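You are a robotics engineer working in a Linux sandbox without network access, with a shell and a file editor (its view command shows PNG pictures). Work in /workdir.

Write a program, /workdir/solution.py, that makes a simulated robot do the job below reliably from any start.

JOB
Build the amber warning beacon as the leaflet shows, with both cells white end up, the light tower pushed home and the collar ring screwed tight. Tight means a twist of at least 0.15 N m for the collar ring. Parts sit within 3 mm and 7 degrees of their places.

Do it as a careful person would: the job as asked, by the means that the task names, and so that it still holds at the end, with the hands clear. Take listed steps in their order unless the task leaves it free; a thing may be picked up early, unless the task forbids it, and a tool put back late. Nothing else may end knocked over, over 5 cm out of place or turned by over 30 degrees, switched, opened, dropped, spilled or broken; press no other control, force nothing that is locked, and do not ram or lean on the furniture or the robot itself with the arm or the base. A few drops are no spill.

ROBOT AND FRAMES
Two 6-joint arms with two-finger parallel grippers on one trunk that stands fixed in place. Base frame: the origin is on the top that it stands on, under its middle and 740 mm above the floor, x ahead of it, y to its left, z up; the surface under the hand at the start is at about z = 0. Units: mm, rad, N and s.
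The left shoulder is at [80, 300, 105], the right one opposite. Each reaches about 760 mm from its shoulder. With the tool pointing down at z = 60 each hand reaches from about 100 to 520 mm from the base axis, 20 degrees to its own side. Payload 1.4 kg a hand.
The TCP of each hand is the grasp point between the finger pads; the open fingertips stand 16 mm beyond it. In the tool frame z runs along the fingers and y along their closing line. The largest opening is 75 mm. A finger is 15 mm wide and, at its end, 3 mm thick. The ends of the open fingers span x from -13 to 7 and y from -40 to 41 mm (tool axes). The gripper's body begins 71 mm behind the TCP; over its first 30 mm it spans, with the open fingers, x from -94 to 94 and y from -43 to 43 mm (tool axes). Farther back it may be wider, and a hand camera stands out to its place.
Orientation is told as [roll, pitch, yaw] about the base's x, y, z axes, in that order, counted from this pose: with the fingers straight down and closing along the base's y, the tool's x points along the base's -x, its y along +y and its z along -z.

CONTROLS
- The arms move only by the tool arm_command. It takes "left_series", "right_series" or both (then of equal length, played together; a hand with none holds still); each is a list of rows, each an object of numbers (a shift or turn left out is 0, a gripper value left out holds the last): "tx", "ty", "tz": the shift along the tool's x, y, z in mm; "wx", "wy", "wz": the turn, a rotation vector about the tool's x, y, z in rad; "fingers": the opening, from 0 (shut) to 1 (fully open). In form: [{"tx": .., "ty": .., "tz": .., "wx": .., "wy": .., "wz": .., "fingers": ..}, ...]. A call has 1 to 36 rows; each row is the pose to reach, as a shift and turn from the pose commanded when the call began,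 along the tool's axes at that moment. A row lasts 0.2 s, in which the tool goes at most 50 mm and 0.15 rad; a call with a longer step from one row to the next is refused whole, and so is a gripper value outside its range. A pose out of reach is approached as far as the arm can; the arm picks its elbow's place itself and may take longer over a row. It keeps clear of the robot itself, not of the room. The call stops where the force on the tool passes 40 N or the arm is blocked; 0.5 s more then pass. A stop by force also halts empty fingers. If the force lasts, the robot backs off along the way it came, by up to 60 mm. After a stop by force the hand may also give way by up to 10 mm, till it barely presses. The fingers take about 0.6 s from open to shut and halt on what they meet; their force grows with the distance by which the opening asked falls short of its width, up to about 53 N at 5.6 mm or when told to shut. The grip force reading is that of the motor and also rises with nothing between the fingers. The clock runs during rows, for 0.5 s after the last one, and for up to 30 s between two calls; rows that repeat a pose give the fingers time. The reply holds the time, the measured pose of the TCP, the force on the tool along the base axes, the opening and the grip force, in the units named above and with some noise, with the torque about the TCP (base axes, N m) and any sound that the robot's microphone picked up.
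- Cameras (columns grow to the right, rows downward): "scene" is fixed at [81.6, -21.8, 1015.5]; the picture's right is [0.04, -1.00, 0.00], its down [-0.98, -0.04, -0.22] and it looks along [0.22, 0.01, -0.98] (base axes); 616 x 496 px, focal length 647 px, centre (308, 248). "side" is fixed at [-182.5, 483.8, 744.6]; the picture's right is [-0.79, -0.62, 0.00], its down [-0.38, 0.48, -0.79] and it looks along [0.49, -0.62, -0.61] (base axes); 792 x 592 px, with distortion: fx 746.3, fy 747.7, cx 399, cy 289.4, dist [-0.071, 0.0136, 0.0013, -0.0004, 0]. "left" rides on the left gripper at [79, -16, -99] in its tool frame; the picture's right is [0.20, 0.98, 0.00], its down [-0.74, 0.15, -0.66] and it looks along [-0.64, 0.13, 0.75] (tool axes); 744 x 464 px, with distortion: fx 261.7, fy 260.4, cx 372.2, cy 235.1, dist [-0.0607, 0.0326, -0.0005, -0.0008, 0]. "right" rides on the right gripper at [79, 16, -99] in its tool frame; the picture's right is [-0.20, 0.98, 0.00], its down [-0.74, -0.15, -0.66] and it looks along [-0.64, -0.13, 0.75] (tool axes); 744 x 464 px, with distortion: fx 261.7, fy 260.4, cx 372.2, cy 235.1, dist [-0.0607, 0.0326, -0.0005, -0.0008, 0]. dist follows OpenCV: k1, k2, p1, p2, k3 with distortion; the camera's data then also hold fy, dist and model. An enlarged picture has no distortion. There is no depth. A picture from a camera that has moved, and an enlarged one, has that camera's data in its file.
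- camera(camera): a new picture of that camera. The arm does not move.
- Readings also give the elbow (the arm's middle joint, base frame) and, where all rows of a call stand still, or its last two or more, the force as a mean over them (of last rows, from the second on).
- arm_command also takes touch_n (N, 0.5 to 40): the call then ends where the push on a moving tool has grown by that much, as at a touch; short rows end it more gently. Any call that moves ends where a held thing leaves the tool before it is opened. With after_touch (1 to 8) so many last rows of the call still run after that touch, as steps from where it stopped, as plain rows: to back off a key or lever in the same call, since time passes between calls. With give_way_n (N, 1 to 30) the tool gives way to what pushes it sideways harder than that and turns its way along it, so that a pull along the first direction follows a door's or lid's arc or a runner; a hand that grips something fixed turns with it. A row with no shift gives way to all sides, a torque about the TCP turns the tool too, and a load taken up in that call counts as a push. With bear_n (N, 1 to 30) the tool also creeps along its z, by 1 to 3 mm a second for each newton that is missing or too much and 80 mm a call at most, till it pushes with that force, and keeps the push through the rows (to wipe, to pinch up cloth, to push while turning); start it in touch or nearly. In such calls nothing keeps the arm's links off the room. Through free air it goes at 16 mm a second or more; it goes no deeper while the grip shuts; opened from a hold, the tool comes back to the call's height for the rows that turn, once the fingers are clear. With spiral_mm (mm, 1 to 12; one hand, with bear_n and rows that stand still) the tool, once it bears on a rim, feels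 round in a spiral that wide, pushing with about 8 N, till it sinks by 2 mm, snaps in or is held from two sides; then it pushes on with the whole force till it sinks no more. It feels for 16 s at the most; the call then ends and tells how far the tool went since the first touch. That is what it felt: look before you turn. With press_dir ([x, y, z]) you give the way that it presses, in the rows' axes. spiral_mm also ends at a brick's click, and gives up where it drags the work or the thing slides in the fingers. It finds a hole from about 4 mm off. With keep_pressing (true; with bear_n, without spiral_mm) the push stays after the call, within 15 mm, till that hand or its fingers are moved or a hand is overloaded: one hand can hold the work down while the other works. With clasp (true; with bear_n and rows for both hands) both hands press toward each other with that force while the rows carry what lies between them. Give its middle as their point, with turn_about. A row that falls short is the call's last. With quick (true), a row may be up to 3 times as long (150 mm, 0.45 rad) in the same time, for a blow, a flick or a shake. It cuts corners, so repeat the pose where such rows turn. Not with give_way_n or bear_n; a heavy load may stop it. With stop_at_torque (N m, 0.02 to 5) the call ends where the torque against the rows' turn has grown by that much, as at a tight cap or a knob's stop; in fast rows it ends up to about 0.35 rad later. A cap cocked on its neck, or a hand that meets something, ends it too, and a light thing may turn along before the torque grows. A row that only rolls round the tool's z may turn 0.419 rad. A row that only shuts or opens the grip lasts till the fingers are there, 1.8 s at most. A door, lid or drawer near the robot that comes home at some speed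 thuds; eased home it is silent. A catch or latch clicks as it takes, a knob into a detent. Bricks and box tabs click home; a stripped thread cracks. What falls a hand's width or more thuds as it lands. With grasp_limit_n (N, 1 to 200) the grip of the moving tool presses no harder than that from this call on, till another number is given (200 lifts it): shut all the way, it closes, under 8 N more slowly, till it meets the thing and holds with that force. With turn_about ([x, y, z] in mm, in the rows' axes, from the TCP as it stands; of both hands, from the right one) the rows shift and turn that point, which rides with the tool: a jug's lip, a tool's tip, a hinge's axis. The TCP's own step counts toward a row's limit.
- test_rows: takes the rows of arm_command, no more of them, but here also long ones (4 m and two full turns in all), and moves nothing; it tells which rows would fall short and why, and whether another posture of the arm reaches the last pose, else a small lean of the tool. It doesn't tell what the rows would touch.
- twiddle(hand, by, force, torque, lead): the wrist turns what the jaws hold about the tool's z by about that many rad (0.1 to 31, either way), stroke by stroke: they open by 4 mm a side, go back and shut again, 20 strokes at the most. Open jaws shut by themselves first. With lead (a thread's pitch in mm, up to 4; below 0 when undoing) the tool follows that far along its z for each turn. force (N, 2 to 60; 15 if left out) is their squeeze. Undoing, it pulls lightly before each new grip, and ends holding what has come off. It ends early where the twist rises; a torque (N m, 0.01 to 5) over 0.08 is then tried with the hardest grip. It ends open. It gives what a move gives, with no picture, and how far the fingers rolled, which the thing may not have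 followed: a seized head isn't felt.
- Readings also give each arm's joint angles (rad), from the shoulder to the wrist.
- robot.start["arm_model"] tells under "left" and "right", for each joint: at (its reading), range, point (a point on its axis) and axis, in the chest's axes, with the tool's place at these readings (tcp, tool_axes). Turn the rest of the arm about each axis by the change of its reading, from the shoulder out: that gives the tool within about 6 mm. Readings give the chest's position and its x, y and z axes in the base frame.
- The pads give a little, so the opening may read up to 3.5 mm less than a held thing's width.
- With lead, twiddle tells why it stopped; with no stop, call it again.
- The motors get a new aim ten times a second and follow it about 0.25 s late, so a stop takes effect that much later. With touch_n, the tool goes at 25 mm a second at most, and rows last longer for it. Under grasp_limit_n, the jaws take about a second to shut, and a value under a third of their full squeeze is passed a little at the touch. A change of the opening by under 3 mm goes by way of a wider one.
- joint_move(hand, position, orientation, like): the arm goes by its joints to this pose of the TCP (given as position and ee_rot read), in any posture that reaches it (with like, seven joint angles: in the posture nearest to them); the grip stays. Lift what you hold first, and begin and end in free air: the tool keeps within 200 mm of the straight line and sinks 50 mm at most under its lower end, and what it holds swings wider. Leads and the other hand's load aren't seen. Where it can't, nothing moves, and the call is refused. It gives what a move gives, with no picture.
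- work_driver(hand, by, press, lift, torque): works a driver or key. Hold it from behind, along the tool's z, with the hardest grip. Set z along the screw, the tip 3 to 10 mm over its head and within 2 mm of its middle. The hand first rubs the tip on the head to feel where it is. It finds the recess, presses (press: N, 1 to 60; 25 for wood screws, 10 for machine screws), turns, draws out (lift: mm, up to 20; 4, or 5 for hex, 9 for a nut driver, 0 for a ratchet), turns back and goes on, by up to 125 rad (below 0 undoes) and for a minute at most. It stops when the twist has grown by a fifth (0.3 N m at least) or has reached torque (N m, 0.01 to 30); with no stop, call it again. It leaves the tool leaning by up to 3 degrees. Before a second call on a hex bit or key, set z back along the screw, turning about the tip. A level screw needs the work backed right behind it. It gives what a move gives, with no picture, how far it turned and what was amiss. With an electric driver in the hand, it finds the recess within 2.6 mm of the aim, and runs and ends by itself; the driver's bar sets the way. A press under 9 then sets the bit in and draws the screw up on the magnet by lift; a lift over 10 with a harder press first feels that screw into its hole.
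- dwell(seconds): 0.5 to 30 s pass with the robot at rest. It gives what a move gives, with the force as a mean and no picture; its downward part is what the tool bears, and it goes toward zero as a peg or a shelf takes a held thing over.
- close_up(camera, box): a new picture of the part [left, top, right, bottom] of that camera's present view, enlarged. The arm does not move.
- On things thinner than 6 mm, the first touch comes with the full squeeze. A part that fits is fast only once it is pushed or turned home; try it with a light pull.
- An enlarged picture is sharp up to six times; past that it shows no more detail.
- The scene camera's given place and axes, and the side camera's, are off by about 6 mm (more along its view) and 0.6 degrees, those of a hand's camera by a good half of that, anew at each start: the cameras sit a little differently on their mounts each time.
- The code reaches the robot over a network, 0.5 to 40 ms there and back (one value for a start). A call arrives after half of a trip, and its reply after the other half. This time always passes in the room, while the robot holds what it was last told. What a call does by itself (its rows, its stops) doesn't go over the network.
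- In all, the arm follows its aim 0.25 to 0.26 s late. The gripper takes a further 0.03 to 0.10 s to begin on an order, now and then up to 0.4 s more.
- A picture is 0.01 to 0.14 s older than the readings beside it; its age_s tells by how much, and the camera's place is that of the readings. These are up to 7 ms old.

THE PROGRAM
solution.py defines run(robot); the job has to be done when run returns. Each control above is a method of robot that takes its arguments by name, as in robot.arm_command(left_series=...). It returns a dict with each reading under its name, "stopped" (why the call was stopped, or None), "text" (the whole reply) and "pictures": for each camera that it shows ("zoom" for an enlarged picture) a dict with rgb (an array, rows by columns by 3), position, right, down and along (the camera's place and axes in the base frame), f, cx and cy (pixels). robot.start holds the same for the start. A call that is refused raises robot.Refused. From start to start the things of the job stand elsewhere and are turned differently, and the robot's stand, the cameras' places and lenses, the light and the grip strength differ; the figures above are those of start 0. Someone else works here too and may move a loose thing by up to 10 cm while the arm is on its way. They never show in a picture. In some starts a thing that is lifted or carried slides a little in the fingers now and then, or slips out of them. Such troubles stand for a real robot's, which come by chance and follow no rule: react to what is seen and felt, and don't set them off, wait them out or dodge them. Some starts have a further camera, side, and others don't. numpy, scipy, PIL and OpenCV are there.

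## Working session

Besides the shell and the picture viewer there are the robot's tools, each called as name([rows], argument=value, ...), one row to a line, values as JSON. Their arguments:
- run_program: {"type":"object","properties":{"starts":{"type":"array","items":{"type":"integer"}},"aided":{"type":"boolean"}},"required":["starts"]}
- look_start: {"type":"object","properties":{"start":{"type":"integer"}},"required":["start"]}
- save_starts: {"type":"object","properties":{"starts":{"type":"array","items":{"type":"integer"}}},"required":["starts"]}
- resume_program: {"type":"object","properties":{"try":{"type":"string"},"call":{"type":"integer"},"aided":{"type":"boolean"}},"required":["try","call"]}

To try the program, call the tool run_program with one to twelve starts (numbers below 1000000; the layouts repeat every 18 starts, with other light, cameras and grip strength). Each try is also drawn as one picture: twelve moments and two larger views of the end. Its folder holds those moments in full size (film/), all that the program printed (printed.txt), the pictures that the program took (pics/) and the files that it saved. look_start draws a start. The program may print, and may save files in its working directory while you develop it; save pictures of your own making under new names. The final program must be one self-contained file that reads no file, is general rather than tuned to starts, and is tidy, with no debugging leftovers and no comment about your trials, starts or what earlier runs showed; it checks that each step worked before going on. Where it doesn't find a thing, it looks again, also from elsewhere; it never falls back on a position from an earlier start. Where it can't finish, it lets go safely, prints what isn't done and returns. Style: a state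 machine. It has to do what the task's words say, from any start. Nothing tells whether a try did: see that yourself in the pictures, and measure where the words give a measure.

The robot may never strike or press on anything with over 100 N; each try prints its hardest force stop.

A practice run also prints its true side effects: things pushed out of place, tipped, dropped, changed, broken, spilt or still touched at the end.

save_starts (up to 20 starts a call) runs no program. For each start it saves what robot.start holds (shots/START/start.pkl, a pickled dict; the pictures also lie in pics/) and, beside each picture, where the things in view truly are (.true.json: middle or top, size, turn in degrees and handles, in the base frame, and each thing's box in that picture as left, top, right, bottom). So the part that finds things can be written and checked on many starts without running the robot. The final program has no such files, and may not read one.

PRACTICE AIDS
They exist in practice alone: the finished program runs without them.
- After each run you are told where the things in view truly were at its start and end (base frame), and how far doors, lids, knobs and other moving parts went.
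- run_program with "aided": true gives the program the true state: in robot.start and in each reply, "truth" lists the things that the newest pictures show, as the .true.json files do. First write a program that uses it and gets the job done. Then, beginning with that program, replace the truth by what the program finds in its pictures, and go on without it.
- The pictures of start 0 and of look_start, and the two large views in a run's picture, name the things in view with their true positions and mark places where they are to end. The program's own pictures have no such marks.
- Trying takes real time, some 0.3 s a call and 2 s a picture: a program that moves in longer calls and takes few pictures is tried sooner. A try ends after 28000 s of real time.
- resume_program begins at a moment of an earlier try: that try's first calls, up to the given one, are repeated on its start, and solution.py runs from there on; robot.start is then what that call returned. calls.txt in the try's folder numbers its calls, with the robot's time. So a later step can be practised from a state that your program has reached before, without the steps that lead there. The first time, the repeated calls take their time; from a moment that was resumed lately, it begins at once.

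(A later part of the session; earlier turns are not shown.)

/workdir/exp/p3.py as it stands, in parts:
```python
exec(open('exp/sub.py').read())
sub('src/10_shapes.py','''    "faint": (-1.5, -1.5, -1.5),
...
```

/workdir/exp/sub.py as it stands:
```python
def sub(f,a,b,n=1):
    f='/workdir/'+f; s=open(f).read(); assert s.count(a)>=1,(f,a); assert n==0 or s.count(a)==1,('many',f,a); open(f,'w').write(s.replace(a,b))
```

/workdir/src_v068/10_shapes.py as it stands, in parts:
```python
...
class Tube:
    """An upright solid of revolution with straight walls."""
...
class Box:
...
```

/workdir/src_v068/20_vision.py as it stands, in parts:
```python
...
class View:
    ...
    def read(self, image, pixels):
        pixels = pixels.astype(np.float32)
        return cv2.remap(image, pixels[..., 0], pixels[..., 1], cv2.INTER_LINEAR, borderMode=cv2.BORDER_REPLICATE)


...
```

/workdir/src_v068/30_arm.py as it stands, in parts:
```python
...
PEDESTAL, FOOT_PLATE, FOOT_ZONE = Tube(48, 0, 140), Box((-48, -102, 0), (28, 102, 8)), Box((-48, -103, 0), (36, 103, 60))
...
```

```bash
cd /workdir && sed -n 555,570p solution.py; cat src/30_arm.py | sed -n 1,60p; grep -n "def play" -B2 -A75 src/30_arm.py
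```

```text
# ---------------------------------------------------------------- the arms

TOOL_DOWN = np.diag([-1.0, 1.0, -1.0])
UPPER_ARM, FOREARM, WRIST, HAND = 264.0, np.array([-60.0, 0, 245.0]), 74.0, np.array([44.0, 0, 166.2])
FULL_OPENING, FINGERTIP, MAX_ROWS, NO_LIMIT, MAX_LAG = 75.0, 16.0, 36, 200, 0.03
STIFFNESS = np.array([80.0, 80.0, 80.0, 10.0, 10.0, 10.0])
# Along a finger: z, the x of its slanting back edge, and its thickness. Its straight front edge is at x = 7.
FINGER_Z = np.array([-76, -62, -52, -45, -33, -10, 16.0])
FINGER_BACK = np.array([-96, -94, -64, -56, -45, -27.5, -4.7])
FINGER_THICKNESS = np.array([27, 27, 24.5, 21.6, 16.7, 7.3, 2.9])
PEDESTAL, FOOT_PLATE, FOOT_ZONE = Tube(48, 0, 140), Box((-48, -102, 0), (28, 102, 8)), Box((-48, -103, 0), (36, 103, 60))
# How far an arm may be off: six joint zeros, a shift and turn of its foot, a shift and turn of its tool.
ARM_ERRORS = np.r_[[3 * DEG] * 6, [15.0] * 3, [1.2 * DEG] * 3, [1.5] * 3, [0.4 * DEG] * 3]


class Fingers:
# ---------------------------------------------------------------- the arms

TOOL_DOWN = np.diag([-1.0, 1.0, -1.0])
UPPER_ARM, FOREARM, WRIST, HAND = 264.0, np.array([-60.0, 0, 245.0]), 74.0, np.array([44.0, 0, 166.2])
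FULL_OPENING, FINGERTIP, MAX_ROWS, NO_LIMIT, MAX_LAG = 75.0, 16.0, 36, 200, 0.03
STIFFNESS = np.array([80.0, 80.0, 80.0, 10.0, 10.0, 10.0])
# Along a finger: z, the x of its slanting back edge, and its thickness. Its straight front edge is at x = 7.
FINGER_Z = np.array([-76, -62, -52, -45, -33, -10, 16.0])
FINGER_BACK = np.array([-96, -94, -64, -56, -45, -27.5, -4.7])
FINGER_THICKNESS = np.array([27, 27, 24.5, 21.6, 16.7, 7.3, 2.9])
PEDESTAL, FOOT_PLATE, FOOT_ZONE = Tube(48, 0, 140), Box((-48, -102, 0), (28, 102, 8)), Box((-48, -103, 0), (36, 103, 60))
# How far an arm may be off: six joint zeros, a shift and turn of its foot, a shift and turn of its tool.
ARM_ERRORS = np.r_[[3 * DEG] * 6, [15.0] * 3, [1.2 * DEG] * 3, [1.5] * 3, [0.4 * DEG] * 3]


class Fingers:
    """Both fingers at one opening, as a solid in the tool frame, grown by `margin`."""

    def __init__(self, opening, margin):
        self.opening, self.margin = opening, margin

    def distance(self, points):
        x, y, z = points[..., 0], np.abs(points[..., 1]) - self.opening / 2, points[..., 2]
        return np.max([x - 7, np.interp(z, FINGER_Z, FINGER_BACK) - x, -y, y - np.interp(z, FINGER_Z, FINGER_THICKNESS),
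                       z - FINGERTIP], 0) - self.margin


def finger_shape(opening):
    edges = []
    for k in (-1, 1):
        def at(x, y, z):
            return x, k * (opening / 2 + y), z
        edges += [Line(at(7, 3.22, 14), at(7.2, 7.32, -9.5), "dark", (0, -k, 0)),
                  Line(at(7.2, 8.15, -12.5), at(7.5, 21.6, -45), "dark", (0, -k, 0)),
                  Line(at(5.5, 0, 15.7), at(-3.2, 0, 15.7), "dark", -UP),
                  Line(at(7, 1, 16), at(7, 1.8, 16), "dark", -UP),
                  Line(at(-6.2, 0, 14.3), at(-31, 0.86, -14), "dark", (1, 0, -0.5))]
    return Shape(edges, [Fingers(opening, -1.5)], np.pi)


@functools.lru_cache(None)
def hand_spheres(opening, side):
    """The gripper and its camera as rows of x, y, z and radius in the tool frame."""
    rows = []
    for z, k in itertools.product((16, 13, 10, 6, 2, -3, -10, -18, -26, -35, -45, -54, -62), (-1, 1)):
        back, thickness = np.interp(z, FINGER_Z, FINGER_BACK), np.interp(z, FINGER_Z, FINGER_THICKNESS)
        for x in np.linspace(back, 7, 2 + int((7 - back) / (3.0 if z > 0 else 9.0))):
            rows += [(x, k * (opening / 2 + y), z, 0) for y in (0, thickness)]
    wide = max(opening / 2 + 13, 30)
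    rows += [(x, y, -85, 15) for x in np.linspace(-83, 0, 5) for y in np.linspace(-wide, wide, 5)]
    rows += [(-50, 0, -120, 44), (-44, 0, -160, 38), (87, 17 if side == "right" else -17, -108, 21)]
    rows += [(x, 0, -122, 16) for x in (5, 30, 55)]
    return np.array(rows, float)


def cross_matrix(v):
    return np.array([[0, -v[2], v[1]], [v[2], 0, -v[0]], [-v[1], v[0], 0]])


class Arm:
220-        return self.solve(self.command, strict=False) + self.lag
221-
222:    def play(self, path, fingers=None, adapt=True, **options):
223-        """Runs through these joint angles, a row each if it can, and tells why it was stopped, if it was. With
224-        `adapt`, most of what the arm falls short by is made up for in the next call."""
225-        legs = zip([self.aim, *path], path)
226-        path = [q for a, b in legs for q in np.linspace(a, b, self.effort(a, b, 46, 0.14) + 1)[1:]]
227-        for begin in range(0, len(path), MAX_ROWS):
228-            goals, rows = [self.chain(q - self.lag)[0] for q in path[begin:begin + MAX_ROWS]], []
229-            for goal in goals:
230-                step = inverse(self.command) @ goal
231-                rows.append(dict(zip(("tx", "ty", "tz", "wx", "wy", "wz"), map(float, (*step[:3, 3], *rotvec(step))))))
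232-                if fingers is not None:
233-                    rows[-1]["fingers"] = float(np.clip(fingers / FULL_OPENING, 0, 1))
234-            reply = self.link.call("arm_command", **{self.side + "_series": rows}, **options)
235-            self.fell_short = "out of reach" in reply["text"]
236-            self.command = self.reading if reply["stopped"] or self.fell_short else goals[-1]
237-            if reply["stopped"] or "leant on" in reply["text"]:
238-                return reply["stopped"] or "it leant on something"
239-            if self.fell_short and np.abs(self.joints - path[:begin + MAX_ROWS][-1]).max() > 0.04:
240-                return "it fell short"
241-        if adapt and not self.fell_short:
242-            self.lag = np.clip(self.lag + 0.6 * np.clip(self.joints - path[-1], -0.02, 0.02), -MAX_LAG, MAX_LAG)
243-        return None
244-
245-    def sweep(self, waypoints, fingers=None):
246-        """Moves by the joints through these postures, at an easy pace."""
247-        path = [self.joints]
248-        for q in waypoints:
249-            path += list(np.linspace(path[-1], q, self.effort(path[-1], q, 30, 0.12) + 1)[1:])
250-        stopped = self.play(path[1:-1] + [path[-2] * 0.3 + path[-1] * 0.7, path[-1]], fingers)
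251-        self.trail += path[1:np.abs(np.array(path) - self.joints).max(1).argmin() + 1]
252-        if stopped:
253-            raise Setback(f"the {self.side} arm did not get there: {stopped}")
254-
255-    def back_out(self):
256-        """Goes back along the last stretch of its travels, away from where the robot would not let it pass."""
257-        way = []
258-        while self.trail and (len(way) < 2 or np.abs(way[-1] - self.joints).max() < 0.2):
259-            way.append(self.trail.pop())
260-        self.trail += way[-1:]
261-        self.play(way)
262-
263-    def straining(self, q, force, point):
264-        """The aim at which the soft joints, held at `q`, push down on `point` with `force`."""
265-        _, axes, points = self.chain(q + self.errors[:6])
266-        levers = apply(inverse(self.corrections()[0]), point) - points
267-        return q - np.cross(axes, levers) @ UP * force / 1000 / STIFFNESS
268-
269-    def push(self, pose, force, point, rows=3):
270-        """Aims for a pose and, on top of that, pushes down on `point` with `force`."""
271-        q = self.joints_for(pose)
272-        if q is None or self.play([self.straining(q, force, point)] * rows, adapt=False):
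273-            raise Setback(f"the {self.side} hand could not push")
274-
275-    def line(self, goal, step):
276-        """The postures along a straight way to a pose, `step` mm apart."""
277-        start = self.pose
278-        twist = twist_to(start, goal)
279-        count = int(max(norm(twist[:3]) / step, norm(twist[3:]) / 0.1)) + 1
280-        path = [self.joints_for(nudged(start, twist * (k + 1) / count)) for k in range(count)]
281-        if any(q is None for q in path):
282-            raise Setback(f"a pose is out of the {self.side} arm's reach")
283-        return path
284-
285-    def glide(self, goal, step=12.0, tolerance=None, adapt=True):
286-        """Goes straight to a pose and, if a tolerance is given, corrects until it is that near. A thing that is only
287-        pinched, not held, may be reported as lost when it gives in the fingers; the move goes on then."""
288-        for _ in range(6):
289-            stopped = self.play(self.line(goal, step), adapt=adapt)
290-            if stopped and (self.held or "left the tool" not in stopped):
291-                raise Setback(f"the {self.side} hand did not get there: {stopped}")
292-            if not stopped and (tolerance is None or norm(twist_to(self.pose, goal)[:3]) < tolerance):
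293-                return
294-
295-    def stay(self, rows=1, fingers=None, **options):
296-        return self.play([self.aim] * rows, fingers, adapt=False, **options)
297-
```

```bash
cd /workdir && python - <<'E'
exec(open('exp/sub.py').read())
sub('src/30_arm.py','''PEDESTAL, FOOT_PLATE, FOOT_ZONE = Tube(48, 0, 140), Box((-48, -102, 0), (28, 102, 8)), Box((-48, -103, 0), (36, 103, 60))
''','''PEDESTAL, FOOT_PLATE = Tube(48, 0, 140), Box((-48, -102, 0), (28, 102, 8))
# The robot keeps its hands out of this box over each foot plate.
FOOT_ZONE = Box((-48, -103, 0), (36, 103, 60))
''')
E
./build.sh exp/dev.py; cp -r src src_v070
```

```text
2760 solution.py
```

run_program(starts=[236,237,238,239,240,241,243,245,246,247,248,252])

```text
start 236: the program ran to its end; ended at 801 s after 558 calls; force stops 0; side effects: none; picture: runs/070_start236/film.png
truly, at the start (base frame, mm): beacon base middle [307.0, -328.0, 37.0], turned -73.0 degrees; blue cell middle [472.0, -148.0, 14.0], turned 168.0 degrees; blue cell middle [145.0, -485.0, 14.0], turned -76.0 degrees; round flasher board middle [353.0, -83.0, 6.0], turned -21.0 degrees; seal ring middle [296.0, -224.0, 27.0], turned 85.0 degrees; amber lens middle [265.0, -416.0, 31.0], turned 176.0 degrees; light tower middle [384.0, -449.0, 7.0], turned 46.0 degrees; collar ring middle [192.0, -312.0, 10.0], turned -55.0 degrees; parts holder middle [334.0, -228.0, 15.0], turned -95.0 degrees; red lens middle [388.0, 160.0, 22.0], turned -94.0 degrees; light bar base middle [273.0, 205.0, 16.0], turned -90.0 degrees; leaflet middle [539.0, -443.0, 133.0], turned -94.0 degrees; leaflet middle [617.0, 205.0, 133.0], turned -90.0 degrees; flasher board middle [416.0, 64.0, 21.0], turned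 -90.0 degrees; flasher board middle [372.0, 64.0, 21.0], turned -90.0 degrees; parts holder middle [393.0, 40.0, 10.0], turned -90.0 degrees
truly, at the end (base frame, mm): beacon base middle [304.0, -329.0, 37.0], turned 177.0 degrees; blue cell middle [313.0, -329.0, 52.0], turned 108.0 degrees; blue cell middle [295.0, -329.0, 52.0], turned -92.0 degrees; round flasher board middle [304.0, -328.0, 72.0], turned 177.0 degrees; seal ring middle [304.0, -329.0, 48.0], turned 46.0 degrees; amber lens middle [304.0, -328.0, 81.0], turned 164.0 degrees; collar ring middle [304.0, -329.0, 46.0], turned -159.0 degrees; speaker middle [273.0, 40.0, 9.0], turned 90.0 degrees; parts holder middle [334.0, -228.0, 15.0], turned -95.0 degrees; flasher board middle [372.0, 16.0, 21.0], turned -90.0 degrees; light bar base middle [273.0, 205.0, 16.0], turned -90.0 degrees; flasher board middle [372.0, 64.0, 21.0], turned -90.0 degrees; flasher board middle [416.0, 16.0, 21.0], turned -90.0 degrees; parts holder middle [393.0, 40.0, 10.0], turned -90.0 degrees; flasher board middle [416.0, 64.0, 21.0], turned -90.0 degrees; red lens middle [388.0, 160.0, 22.0], turned -94.0 degrees
fetch: the right hand did not get there: stopped in row 4 (right hand): the held thing left the tool; the commanded pose is now the measured one
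The beacon is built.

start 237: the program ran to its end; ended at 674 s after 496 calls; force stops 0; side effects: none; picture: runs/070_start237/film.png
truly, at the start (base frame, mm): beacon base middle [328.0, -146.0, 37.0], turned 92.0 degrees; blue cell middle [370.0, 102.0, 14.0], turned -176.0 degrees; blue cell middle [244.0, -148.0, 14.0], turned 56.0 degrees; round flasher board middle [199.0, -70.0, 6.0], turned -158.0 degrees; seal ring middle [159.0, 39.0, 27.0], turned 87.0 degrees; amber lens middle [269.0, -263.0, 31.0], turned -176.0 degrees; light tower middle [283.0, -77.0, 7.0], turned 19.0 degrees; collar ring middle [380.0, -62.0, 10.0], turned -4.0 degrees; flasher board middle [416.0, 314.0, 21.0], turned -90.0 degrees; flasher board middle [372.0, 314.0, 21.0], turned -90.0 degrees; flasher board middle [416.0, 266.0, 21.0], turned -90.0 degrees; flasher board middle [372.0, 266.0, 21.0], turned -90.0 degrees; parts holder middle [393.0, 290.0, 10.0], turned -90.0 degrees; red lens middle [388.0, 410.0, 22.0], turned -94.0 degrees; speaker middle [273.0, 290.0, 9.0], turned 90.0 degrees; light bar base middle [273.0, 455.0, 16.0], turned -90.0 degrees
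truly, at the end (base frame, mm): beacon base middle [309.0, -167.0, 37.0], turned 40.0 degrees; blue cell middle [302.0, -173.0, 52.0], turned 138.0 degrees; blue cell middle [316.0, -162.0, 52.0], turned 3.0 degrees; round flasher board middle [308.0, -168.0, 72.0], turned 40.0 degrees; seal ring middle [308.0, -167.0, 48.0], turned 32.0 degrees; amber lens middle [308.0, -167.0, 81.0], turned 177.0 degrees; light tower middle [308.0, -168.0, 86.0], turned 40.0 degrees; collar ring middle [309.0, -167.0, 46.0], turned -35.0 degrees; light bar base middle [273.0, 455.0, 16.0], turned -90.0 degrees; speaker middle [273.0, 290.0, 9.0], turned 90.0 degrees; parts holder middle [197.0, 37.0, 15.0], turned -93.0 degrees; flasher board middle [372.0, 314.0, 21.0], turned -90.0 degrees; red lens middle [388.0, 410.0, 22.0], turned -94.0 degrees; flasher board middle [372.0, 266.0, 21.0], turned -90.0 degrees; parts holder middle [393.0, 290.0, 10.0], turned -90.0 degrees; flasher board middle [416.0, 314.0, 21.0], turned -90.0 degrees
The beacon is built.

start 238: the program ran to its end; ended at 734 s after 558 calls; force stops 0; side effects: none; picture: runs/070_start238/film.png
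truly, at the start (base frame, mm): beacon base middle [288.0, -390.0, 37.0], turned 137.0 degrees; blue cell middle [388.0, -288.0, 14.0], turned -95.0 degrees; blue cell middle [441.0, -200.0, 14.0], turned -22.0 degrees; round flasher board middle [126.0, -475.0, 6.0], turned -49.0 degrees; seal ring middle [176.0, -189.0, 27.0], turned 79.0 degrees; amber lens middle [438.0, -446.0, 31.0], turned -165.0 degrees; light tower middle [205.0, -394.0, 7.0], turned -16.0 degrees; collar ring middle [382.0, -347.0, 10.0], turned 13.0 degrees; red lens middle [388.0, 160.0, 22.0], turned -94.0 degrees; light bar base middle [273.0, 205.0, 16.0], turned -90.0 degrees; leaflet middle [627.0, -333.0, 133.0], turned -87.0 degrees; leaflet middle [617.0, 205.0, 133.0], turned -90.0 degrees; parts holder middle [213.0, -196.0, 15.0], turned -101.0 degrees; flasher board middle [416.0, 64.0, 21.0], turned -90.0 degrees; flasher board middle [372.0, 64.0, 21.0], turned -90.0 degrees; parts holder middle [393.0, 40.0, 10.0], turned -90.0 degrees
truly, at the end (base frame, mm): beacon base middle [283.0, -388.0, 37.0], turned 108.0 degrees; blue cell middle [280.0, -379.0, 52.0], turned -89.0 degrees; blue cell middle [286.0, -397.0, 52.0], turned -100.0 degrees; seal ring middle [283.0, -388.0, 48.0], turned 3.0 degrees; amber lens middle [283.0, -388.0, 81.0], turned 154.0 degrees; light tower middle [283.0, -388.0, 86.0], turned 107.0 degrees; collar ring middle [283.0, -388.0, 46.0], turned -39.0 degrees; parts holder middle [213.0, -196.0, 15.0], turned -101.0 degrees; speaker middle [273.0, 40.0, 9.0], turned 90.0 degrees; flasher board middle [372.0, 16.0, 21.0], turned -90.0 degrees; light bar base middle [273.0, 205.0, 16.0], turned -90.0 degrees; flasher board middle [372.0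, 64.0, 21.0], turned -90.0 degrees; flasher board middle [416.0, 16.0, 21.0], turned -90.0 degrees; parts holder middle [393.0, 40.0, 10.0], turned -90.0 degrees; flasher board middle [416.0, 64.0, 21.0], turned -90.0 degrees; red lens middle [388.0, 160.0, 22.0], turned -94.0 degrees
fetch: the cell is not where it was expected
measure: the cell is not where it was expected
The beacon is built.

start 239: the program ran to its end; ended at 719 s after 447 calls; force stops 0; side effects: none; picture: runs/070_start239/film.png
truly, at the start (base frame, mm): beacon base middle [360.0, -301.0, 37.0], turned -58.0 degrees; blue cell middle [356.0, 126.0, 14.0], turned -164.0 degrees; blue cell middle [248.0, -204.0, 14.0], turned -22.0 degrees; round flasher board middle [191.0, -325.0, 6.0], turned 57.0 degrees; seal ring middle [272.0, -75.0, 27.0], turned 74.0 degrees; amber lens middle [259.0, 49.0, 31.0], turned 130.0 degrees; light tower middle [302.0, -203.0, 7.0], turned -177.0 degrees; collar ring middle [167.0, -23.0, 10.0], turned -59.0 degrees; flasher board middle [416.0, 264.0, 21.0], turned -90.0 degrees; flasher board middle [372.0, 264.0, 21.0], turned -90.0 degrees; red lens middle [388.0, 360.0, 22.0], turned -94.0 degrees; parts holder middle [393.0, 240.0, 10.0], turned -90.0 degrees; flasher board middle [416.0, 216.0, 21.0], turned -90.0 degrees; flasher board middle [372.0, 216.0, 21.0], turned -90.0 degrees; speaker middle [273.0, 240.0, 9.0], turned 90.0 degrees; light bar base middle [273.0, 405.0, 16.0], turned -90.0 degrees
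truly, at the end (base frame, mm): beacon base middle [386.0, -150.0, 27.0], turned -114.0 degrees; blue cell middle [356.0, 126.0, 14.0], turned -164.0 degrees; blue cell middle [248.0, -204.0, 14.0], turned -22.0 degrees; round flasher board middle [191.0, -325.0, 6.0], turned 57.0 degrees; seal ring middle [272.0, -75.0, 27.0], turned 74.0 degrees; amber lens middle [259.0, 49.0, 31.0], turned 130.0 degrees; light tower middle [258.0, -160.0, 7.0], turned -102.0 degrees; collar ring middle [167.0, -23.0, 10.0], turned -59.0 degrees; light bar base middle [273.0, 405.0, 16.0], turned -90.0 degrees; parts holder middle [308.0, -86.0, 15.0], turned -106.0 degrees; speaker middle [273.0, 240.0, 9.0], turned 90.0 degrees; red lens middle [388.0, 360.0, 22.0], turned -94.0 degrees; flasher board middle [372.0, 264.0, 21.0], turned -90.0 degrees; flasher board middle [372.0, 216.0, 21.0], turned -90.0 degrees; flasher board middle [416.0, 264.0, 21.0], turned -90.0 degrees; parts holder middle [393.0, 240.0, 10.0], turned -90.0 degrees
site: the right hand did not get there: stopped in row 9 (right hand): the held thing left the tool; the commanded pose is now the measured one
site: the right arm did not get there: stopped in row 7 (right hand): the held thing left the tool; the commanded pose is now the measured one
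measure: the base is not where it was expected
search: the base is nowhere to be seen
search: the base is nowhere to be seen
search: the base is nowhere to be seen
search: the base is nowhere to be seen
search: the base is nowhere to be seen
search: the base is nowhere to be seen
Not done: fitting the cell, fitting the cell, fitting the board, fitting the tower, fitting the seal, fitting the lens, fitting the collar, tightening the collar

start 240: the program ran to its end; ended at 766 s after 559 calls; force stops 0; side effects: none; picture: runs/070_start240/film.png
truly, at the start (base frame, mm): beacon base middle [459.0, -239.0, 37.0], turned 70.0 degrees; blue cell middle [398.0, -25.0, 14.0], turned -90.0 degrees; blue cell middle [162.0, -396.0, 14.0], turned 36.0 degrees; round flasher board middle [353.0, -192.0, 6.0], turned -152.0 degrees; seal ring middle [198.0, -135.0, 27.0], turned 57.0 degrees; amber lens middle [466.0, -353.0, 31.0], turned -1.0 degrees; light tower middle [361.0, -98.0, 7.0], turned 37.0 degrees; collar ring middle [266.0, -402.0, 10.0], turned -126.0 degrees; red lens middle [388.0, 260.0, 22.0], turned -94.0 degrees; light bar base middle [273.0, 305.0, 16.0], turned -90.0 degrees; flasher board middle [416.0, 164.0, 21.0], turned -90.0 degrees; flasher board middle [372.0, 164.0, 21.0], turned -90.0 degrees; parts holder middle [393.0, 140.0, 10.0], turned -90.0 degrees; flasher board middle [416.0, 116.0, 21.0], turned -90.0 degrees; flasher board middle [372.0, 116.0, 21.0], turned -90.0 degrees; leaflet middle [617.0, 305.0, 133.0], turned -90.0 degrees
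truly, at the end (base frame, mm): beacon base middle [374.0, -262.0, 37.0], turned -119.0 degrees; blue cell middle [378.0, -254.0, 52.0], turned 141.0 degrees; blue cell middle [370.0, -269.0, 52.0], turned -24.0 degrees; round flasher board middle [374.0, -261.0, 72.0], turned -119.0 degrees; seal ring middle [374.0, -262.0, 48.0], turned -126.0 degrees; amber lens middle [374.0, -262.0, 81.0], turned -146.0 degrees; light tower middle [375.0, -260.0, 86.0], turned -119.0 degrees; collar ring middle [374.0, -262.0, 46.0], turned 103.0 degrees; parts holder middle [230.0, -156.0, 15.0], turned -123.0 degrees; light bar base middle [273.0, 305.0, 16.0], turned -90.0 degrees; red lens middle [388.0, 260.0, 22.0], turned -94.0 degrees; speaker middle [273.0, 140.0, 9.0], turned 90.0 degrees; flasher board middle [372.0, 116.0, 21.0], turned -90.0 degrees; flasher board middle [372.0, 164.0, 21.0], turned -90.0 degrees; flasher board middle [416.0, 116.0, 21.0], turned -90.0 degrees; parts holder middle [393.0, 140.0, 10.0], turned -90.0 degrees
The beacon is built.

start 241: the program ran to its end; ended at 748 s after 542 calls; force stops 0; side effects: none; picture: runs/070_start241/film.png
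truly, at the start (base frame, mm): beacon base middle [420.0, -118.0, 37.0], turned -35.0 degrees; blue cell middle [96.0, 18.0, 14.0], turned -34.0 degrees; blue cell middle [225.0, -133.0, 14.0], turned 63.0 degrees; round flasher board middle [321.0, -121.0, 6.0], turned -158.0 degrees; seal ring middle [170.0, -31.0, 27.0], turned 101.0 degrees; amber lens middle [203.0, -269.0, 31.0], turned -96.0 degrees; light tower middle [269.0, -338.0, 7.0], turned -91.0 degrees; collar ring middle [291.0, -274.0, 10.0], turned -41.0 degrees; flasher board middle [416.0, 264.0, 21.0], turned -90.0 degrees; flasher board middle [372.0, 264.0, 21.0], turned -90.0 degrees; red lens middle [388.0, 360.0, 22.0], turned -94.0 degrees; parts holder middle [393.0, 240.0, 10.0], turned -90.0 degrees; flasher board middle [416.0, 216.0, 21.0], turned -90.0 degrees; flasher board middle [372.0, 216.0, 21.0], turned -90.0 degrees; speaker middle [273.0, 240.0, 9.0], turned 90.0 degrees; light bar base middle [273.0, 405.0, 16.0], turned -90.0 degrees
truly, at the end (base frame, mm): beacon base middle [333.0, -211.0, 37.0], turned -18.0 degrees; blue cell middle [341.0, -214.0, 52.0], turned -104.0 degrees; blue cell middle [324.0, -209.0, 52.0], turned -71.0 degrees; round flasher board middle [333.0, -211.0, 72.0], turned -18.0 degrees; seal ring middle [333.0, -211.0, 48.0], turned 31.0 degrees; amber lens middle [333.0, -211.0, 81.0], turned -118.0 degrees; light tower middle [333.0, -211.0, 86.0], turned -18.0 degrees; collar ring middle [333.0, -211.0, 46.0], turned -25.0 degrees; light bar base middle [273.0, 405.0, 16.0], turned -90.0 degrees; parts holder middle [208.0, -24.0, 15.0], turned -79.0 degrees; speaker middle [273.0, 240.0, 9.0], turned 90.0 degrees; red lens middle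 [388.0, 360.0, 22.0], turned -94.0 degrees; flasher board middle [372.0, 264.0, 21.0], turned -90.0 degrees; flasher board middle [372.0, 216.0, 21.0], turned -90.0 degrees; flasher board middle [416.0, 264.0, 21.0], turned -90.0 degrees; parts holder middle [393.0, 240.0, 10.0], turned -90.0 degrees
fetch: the board is not where it was expected
unseat: the seal has not come off its boss
The beacon is built.

start 243: the program ran to its end; ended at 685 s after 535 calls; force stops 0; side effects: none; picture: runs/070_start243/film.png
truly, at the start (base frame, mm): beacon base middle [317.0, -138.0, 37.0], turned -111.0 degrees; blue cell middle [264.0, 166.0, 14.0], turned 144.0 degrees; blue cell middle [341.0, -36.0, 14.0], turned 137.0 degrees; round flasher board middle [438.0, -81.0, 6.0], turned 163.0 degrees; seal ring middle [278.0, 51.0, 27.0], turned 86.0 degrees; amber lens middle [133.0, -66.0, 31.0], turned -124.0 degrees; light tower middle [177.0, 40.0, 7.0], turned -35.0 degrees; collar ring middle [364.0, -303.0, 10.0], turned 18.0 degrees; flasher board middle [416.0, 314.0, 21.0], turned -90.0 degrees; flasher board middle [416.0, 266.0, 21.0], turned -90.0 degrees; flasher board middle [372.0, 314.0, 21.0], turned -90.0 degrees; flasher board middle [372.0, 266.0, 21.0], turned -90.0 degrees; parts holder middle [393.0, 290.0, 10.0], turned -90.0 degrees; red lens middle [388.0, 410.0, 22.0], turned -94.0 degrees; speaker middle [273.0, 290.0, 9.0], turned 90.0 degrees; light bar base middle [273.0, 455.0, 16.0], turned -90.0 degrees
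truly, at the end (base frame, mm): beacon base middle [318.0, -147.0, 37.0], turned -171.0 degrees; blue cell middle [327.0, -145.0, 52.0], turned 51.0 degrees; blue cell middle [308.0, -148.0, 52.0], turned 39.0 degrees; round flasher board middle [319.0, -147.0, 72.0], turned 9.0 degrees; seal ring middle [318.0, -147.0, 48.0], turned 77.0 degrees; amber lens middle [318.0, -147.0, 81.0], turned 140.0 degrees; light tower middle [320.0, -147.0, 86.0], turned 9.0 degrees; collar ring middle [318.0, -147.0, 46.0], turned -18.0 degrees; light bar base middle [273.0, 455.0, 16.0], turned -90.0 degrees; speaker middle [273.0, 290.0, 9.0], turned 90.0 degrees; flasher board middle [372.0, 314.0, 21.0], turned -90.0 degrees; red lens middle [388.0, 410.0, 22.0], turned -94.0 degrees; parts holder middle [316.0, 48.0, 15.0], turned -94.0 degrees; flasher board middle [372.0, 266.0, 21.0], turned -90.0 degrees; parts holder middle [393.0, 290.0, 10.0], turned -90.0 degrees; flasher board middle [416.0, 314.0, 21.0], turned -90.0 degrees
The beacon is built.

start 245: the program ran to its end; ended at 796 s after 589 calls; force stops 0; side effects: none; picture: runs/070_start245/film.png
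truly, at the start (base frame, mm): beacon base middle [189.0, 53.0, 37.0], turned -11.0 degrees; blue cell middle [436.0, 44.0, 8.0], turned -112.0 degrees; blue cell middle [233.0, -125.0, 14.0], turned -174.0 degrees; round flasher board middle [169.0, -106.0, 6.0], turned -167.0 degrees; seal ring middle [299.0, 57.0, 27.0], turned 69.0 degrees; amber lens middle [446.0, -80.0, 31.0], turned 43.0 degrees; light tower middle [349.0, -134.0, 7.0], turned -100.0 degrees; collar ring middle [340.0, -247.0, 10.0], turned -135.0 degrees; flasher board middle [416.0, 314.0, 21.0], turned -90.0 degrees; flasher board middle [372.0, 314.0, 21.0], turned -90.0 degrees; flasher board middle [416.0, 266.0, 21.0], turned -90.0 degrees; flasher board middle [372.0, 266.0, 21.0], turned -90.0 degrees; parts holder middle [393.0, 290.0, 10.0], turned -90.0 degrees; red lens middle [388.0, 410.0, 22.0], turned -94.0 degrees; speaker middle [273.0, 290.0, 9.0], turned 90.0 degrees; light bar base middle [273.0, 455.0, 16.0], turned -90.0 degrees
truly, at the end (base frame, mm): beacon base middle [293.0, -89.0, 37.0], turned -17.0 degrees; blue cell middle [302.0, -91.0, 52.0], turned 163.0 degrees; blue cell middle [284.0, -87.0, 52.0], turned 38.0 degrees; round flasher board middle [293.0, -89.0, 72.0], turned 164.0 degrees; seal ring middle [293.0, -89.0, 48.0], turned -32.0 degrees; amber lens middle [293.0, -89.0, 81.0], turned 40.0 degrees; light tower middle [293.0, -89.0, 86.0], turned 164.0 degrees; collar ring middle [293.0, -89.0, 46.0], turned -147.0 degrees; light bar base middle [273.0, 455.0, 16.0], turned -90.0 degrees; speaker middle [273.0, 290.0, 9.0], turned 90.0 degrees; flasher board middle [372.0, 314.0, 21.0], turned -90.0 degrees; red lens middle [388.0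, 410.0, 22.0], turned -94.0 degrees; flasher board middle [372.0, 266.0, 21.0], turned -90.0 degrees; parts holder middle [393.0, 290.0, 10.0], turned -90.0 degrees; flasher board middle [416.0, 314.0, 21.0], turned -90.0 degrees; flasher board middle [416.0, 266.0, 21.0], turned -90.0 degrees
fit: the cell cannot be brought over its seat as it is held
fit: the cell does not go in
The beacon is built.

start 246: the program ran to its end; ended at 910 s after 662 calls; force stops 0; side effects: none; picture: runs/070_start246/film.png
truly, at the start (base frame, mm): beacon base middle [117.0, -79.0, 37.0], turned 169.0 degrees; blue cell middle [458.0, 19.0, 14.0], turned 76.0 degrees; blue cell middle [446.0, -56.0, 14.0], turned -100.0 degrees; round flasher board middle [414.0, -193.0, 6.0], turned -147.0 degrees; seal ring middle [301.0, -13.0, 27.0], turned 58.0 degrees; amber lens middle [339.0, -240.0, 31.0], turned 75.0 degrees; light tower middle [304.0, -339.0, 7.0], turned 45.0 degrees; collar ring middle [209.0, -226.0, 10.0], turned -74.0 degrees; red lens middle [388.0, 310.0, 22.0], turned -94.0 degrees; flasher board middle [416.0, 214.0, 21.0], turned -90.0 degrees; flasher board middle [372.0, 214.0, 21.0], turned -90.0 degrees; parts holder middle [393.0, 190.0, 10.0], turned -90.0 degrees; flasher board middle [416.0, 166.0, 21.0], turned -90.0 degrees; flasher board middle [372.0, 166.0, 21.0], turned -90.0 degrees; light bar base middle [273.0, 355.0, 16.0], turned -90.0 degrees; speaker middle [273.0, 190.0, 9.0], turned 90.0 degrees
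truly, at the end (base frame, mm): beacon base middle [231.0, -126.0, 37.0], turned 131.0 degrees; blue cell middle [236.0, -133.0, 52.0], turned 56.0 degrees; blue cell middle [224.0, -119.0, 52.0], turned -158.0 degrees; round flasher board middle [231.0, -126.0, 72.0], turned -48.0 degrees; seal ring middle [231.0, -126.0, 48.0], turned 5.0 degrees; amber lens middle [231.0, -125.0, 81.0], turned 50.0 degrees; light tower middle [231.0, -126.0, 86.0], turned 132.0 degrees; collar ring middle [231.0, -126.0, 46.0], turned -99.0 degrees; light bar base middle [273.0, 355.0, 16.0], turned -90.0 degrees; red lens middle [388.0, 310.0, 22.0], turned -94.0 degrees; speaker middle [273.0, 190.0, 9.0], turned 90.0 degrees; flasher board middle [372.0, 214.0, 21.0], turned -90.0 degrees; flasher board middle [416.0, 214.0, 21.0], turned -90.0 degrees; flasher board middle [372.0, 166.0, 21.0], turned -90.0 degrees; parts holder middle [393.0, 190.0, 10.0], turned -90.0 degrees; parts holder middle [333.0, -33.0, 15.0], turned -122.0 degrees
site: the right hand did not get there: stopped in row 9 (right hand): the held thing left the tool; the commanded pose is now the measured one
fit: the cell does not go in
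The beacon is built.

start 247: the program ran to its end; ended at 838 s after 608 calls; force stops 0; side effects: none; picture: runs/070_start247/film.png
truly, at the start (base frame, mm): beacon base middle [246.0, -72.0, 37.0], turned -15.0 degrees; blue cell middle [241.0, 163.0, 14.0], turned -128.0 degrees; blue cell middle [70.0, 50.0, 14.0], turned -46.0 degrees; round flasher board middle [349.0, -51.0, 6.0], turned -165.0 degrees; seal ring middle [219.0, 54.0, 27.0], turned 93.0 degrees; amber lens middle [94.0, -39.0, 31.0], turned 94.0 degrees; light tower middle [152.0, -189.0, 7.0], turned 21.0 degrees; collar ring middle [268.0, -207.0, 10.0], turned 127.0 degrees; flasher board middle [316.0, 314.0, 21.0], turned -90.0 degrees; flasher board middle [316.0, 266.0, 21.0], turned -90.0 degrees; parts holder middle [293.0, 290.0, 10.0], turned -90.0 degrees; flasher board middle [272.0, 314.0, 21.0], turned -90.0 degrees; flasher board middle [272.0, 266.0, 21.0], turned -90.0 degrees; red lens middle [288.0, 410.0, 22.0], turned -94.0 degrees; leaflet middle [517.0, 455.0, 133.0], turned -90.0 degrees; leaflet middle [517.0, -118.0, 133.0], turned -90.0 degrees
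truly, at the end (base frame, mm): beacon base middle [239.0, -112.0, 37.0], turned -10.0 degrees; blue cell middle [229.0, -110.0, 52.0], turned 114.0 degrees; blue cell middle [248.0, -113.0, 52.0], turned -24.0 degrees; round flasher board middle [239.0, -112.0, 72.0], turned 171.0 degrees; amber lens middle [239.0, -111.0, 81.0], turned 90.0 degrees; light tower middle [239.0, -112.0, 86.0], turned 170.0 degrees; collar ring middle [239.0, -112.0, 46.0], turned 120.0 degrees; red lens middle [288.0, 410.0, 22.0], turned -94.0 degrees; light bar base middle [173.0, 455.0, 16.0], turned -90.0 degrees; flasher board middle [272.0, 314.0, 21.0], turned -90.0 degrees; speaker middle [173.0, 290.0, 9.0], turned 90.0 degrees; flasher board middle [316.0, 314.0, 21.0], turned -90.0 degrees; flasher board middle [272.0, 266.0, 21.0], turned -90.0 degrees; parts holder middle [293.0, 290.0, 10.0], turned -90.0 degrees; flasher board middle [316.0, 266.0, 21.0], turned -90.0 degrees; leaflet middle [517.0, 455.0, 133.0], turned -90.0 degrees
fetch: the fingers are not round the cell
fetch: the board is not where it was expected
measure: the board is not where it was expected
fetch: the right arm did not get there: it fell short
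The beacon is built.

start 248: the program ran to its end; ended at 720 s after 509 calls; force stops 0; side effects: none; picture: runs/070_start248/film.png
truly, at the start (base frame, mm): beacon base middle [180.0, -46.0, 37.0], turned -17.0 degrees; blue cell middle [241.0, 136.0, 14.0], turned -138.0 degrees; blue cell middle [112.0, -105.0, 14.0], turned 39.0 degrees; round flasher board middle [274.0, -252.0, 6.0], turned 29.0 degrees; seal ring middle [295.0, 59.0, 27.0], turned 86.0 degrees; amber lens middle [285.0, -97.0, 31.0], turned 45.0 degrees; light tower middle [211.0, -145.0, 7.0], turned 119.0 degrees; collar ring middle [302.0, -324.0, 10.0], turned 94.0 degrees; flasher board middle [416.0, 314.0, 21.0], turned -90.0 degrees; flasher board middle [416.0, 266.0, 21.0], turned -90.0 degrees; flasher board middle [372.0, 314.0, 21.0], turned -90.0 degrees; flasher board middle [372.0, 266.0, 21.0], turned -90.0 degrees; parts holder middle [393.0, 290.0, 10.0], turned -90.0 degrees; red lens middle [388.0, 410.0, 22.0], turned -94.0 degrees; speaker middle [273.0, 290.0, 9.0], turned 90.0 degrees; leaflet middle [528.0, -152.0, 133.0], turned -90.0 degrees
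truly, at the end (base frame, mm): beacon base middle [202.0, -73.0, 37.0], turned -28.0 degrees; blue cell middle [194.0, -69.0, 52.0], turned -66.0 degrees; blue cell middle [210.0, -77.0, 52.0], turned -39.0 degrees; round flasher board middle [202.0, -73.0, 72.0], turned 152.0 degrees; seal ring middle [202.0, -72.0, 48.0], turned -57.0 degrees; amber lens middle [202.0, -72.0, 81.0], turned 73.0 degrees; light tower middle [202.0, -73.0, 86.0], turned 152.0 degrees; collar ring middle [202.0, -73.0, 46.0], turned 82.0 degrees; light bar base middle [273.0, 455.0, 16.0], turned -90.0 degrees; speaker middle [273.0, 290.0, 9.0], turned 90.0 degrees; flasher board middle [372.0, 314.0, 21.0], turned -90.0 degrees; red lens middle [388.0, 410.0, 22.0], turned -94.0 degrees; flasher board middle [372.0, 266.0, 21.0], turned -90.0 degrees; parts holder middle [393.0, 290.0, 10.0], turned -90.0 degrees; flasher board middle [416.0, 314.0, 21.0], turned -90.0 degrees; flasher board middle [416.0, 266.0, 21.0], turned -90.0 degrees
fetch: the lens is not where it was expected
fetch: the lens does not lie as was thought
The beacon is built.

start 252: the program ran to its end; ended at 916 s after 663 calls; force stops 0; side effects: none; picture: runs/070_start252/film.png
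truly, at the start (base frame, mm): beacon base middle [424.0, -110.0, 37.0], turned 5.0 degrees; blue cell middle [445.0, -30.0, 14.0], turned -137.0 degrees; blue cell middle [162.0, -1.0, 14.0], turned 59.0 degrees; round flasher board middle [424.0, 112.0, 6.0], turned -21.0 degrees; seal ring middle [268.0, 46.0, 27.0], turned 92.0 degrees; amber lens middle [313.0, -100.0, 31.0], turned 10.0 degrees; light tower middle [394.0, -206.0, 7.0], turned 144.0 degrees; collar ring middle [260.0, -204.0, 10.0], turned -178.0 degrees; flasher board middle [416.0, 314.0, 21.0], turned -90.0 degrees; flasher board middle [372.0, 314.0, 21.0], turned -90.0 degrees; flasher board middle [416.0, 266.0, 21.0], turned -90.0 degrees; flasher board middle [372.0, 266.0, 21.0], turned -90.0 degrees; parts holder middle [393.0, 290.0, 10.0], turned -90.0 degrees; red lens middle [388.0, 410.0, 22.0], turned -94.0 degrees; speaker middle [273.0, 290.0, 9.0], turned 90.0 degrees; light bar base middle [273.0, 455.0, 16.0], turned -90.0 degrees
truly, at the end (base frame, mm): beacon base middle [345.0, -171.0, 37.0], turned 19.0 degrees; blue cell middle [354.0, -168.0, 52.0], turned -89.0 degrees; blue cell middle [336.0, -174.0, 52.0], turned -18.0 degrees; round flasher board middle [345.0, -171.0, 72.0], turned -160.0 degrees; seal ring middle [345.0, -170.0, 48.0], turned 63.0 degrees; amber lens middle [345.0, -170.0, 81.0], turned -58.0 degrees; light tower middle [345.0, -171.0, 86.0], turned 20.0 degrees; collar ring middle [345.0, -171.0, 46.0], turned 53.0 degrees; light bar base middle [273.0, 455.0, 16.0], turned -90.0 degrees; speaker middle [273.0, 290.0, 9.0], turned 90.0 degrees; flasher board middle [372.0, 314.0, 21.0], turned -90.0 degrees; red lens middle [388.0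, 410.0, 22.0], turned -94.0 degrees; parts holder middle [306.0, 47.0, 15.0], turned -88.0 degrees; flasher board middle [372.0, 266.0, 21.0], turned -90.0 degrees; parts holder middle [393.0, 290.0, 10.0], turned -90.0 degrees; flasher board middle [416.0, 314.0, 21.0], turned -90.0 degrees
measure: the base is not where it was expected
search: the base is nowhere to be seen
The beacon is built.
```

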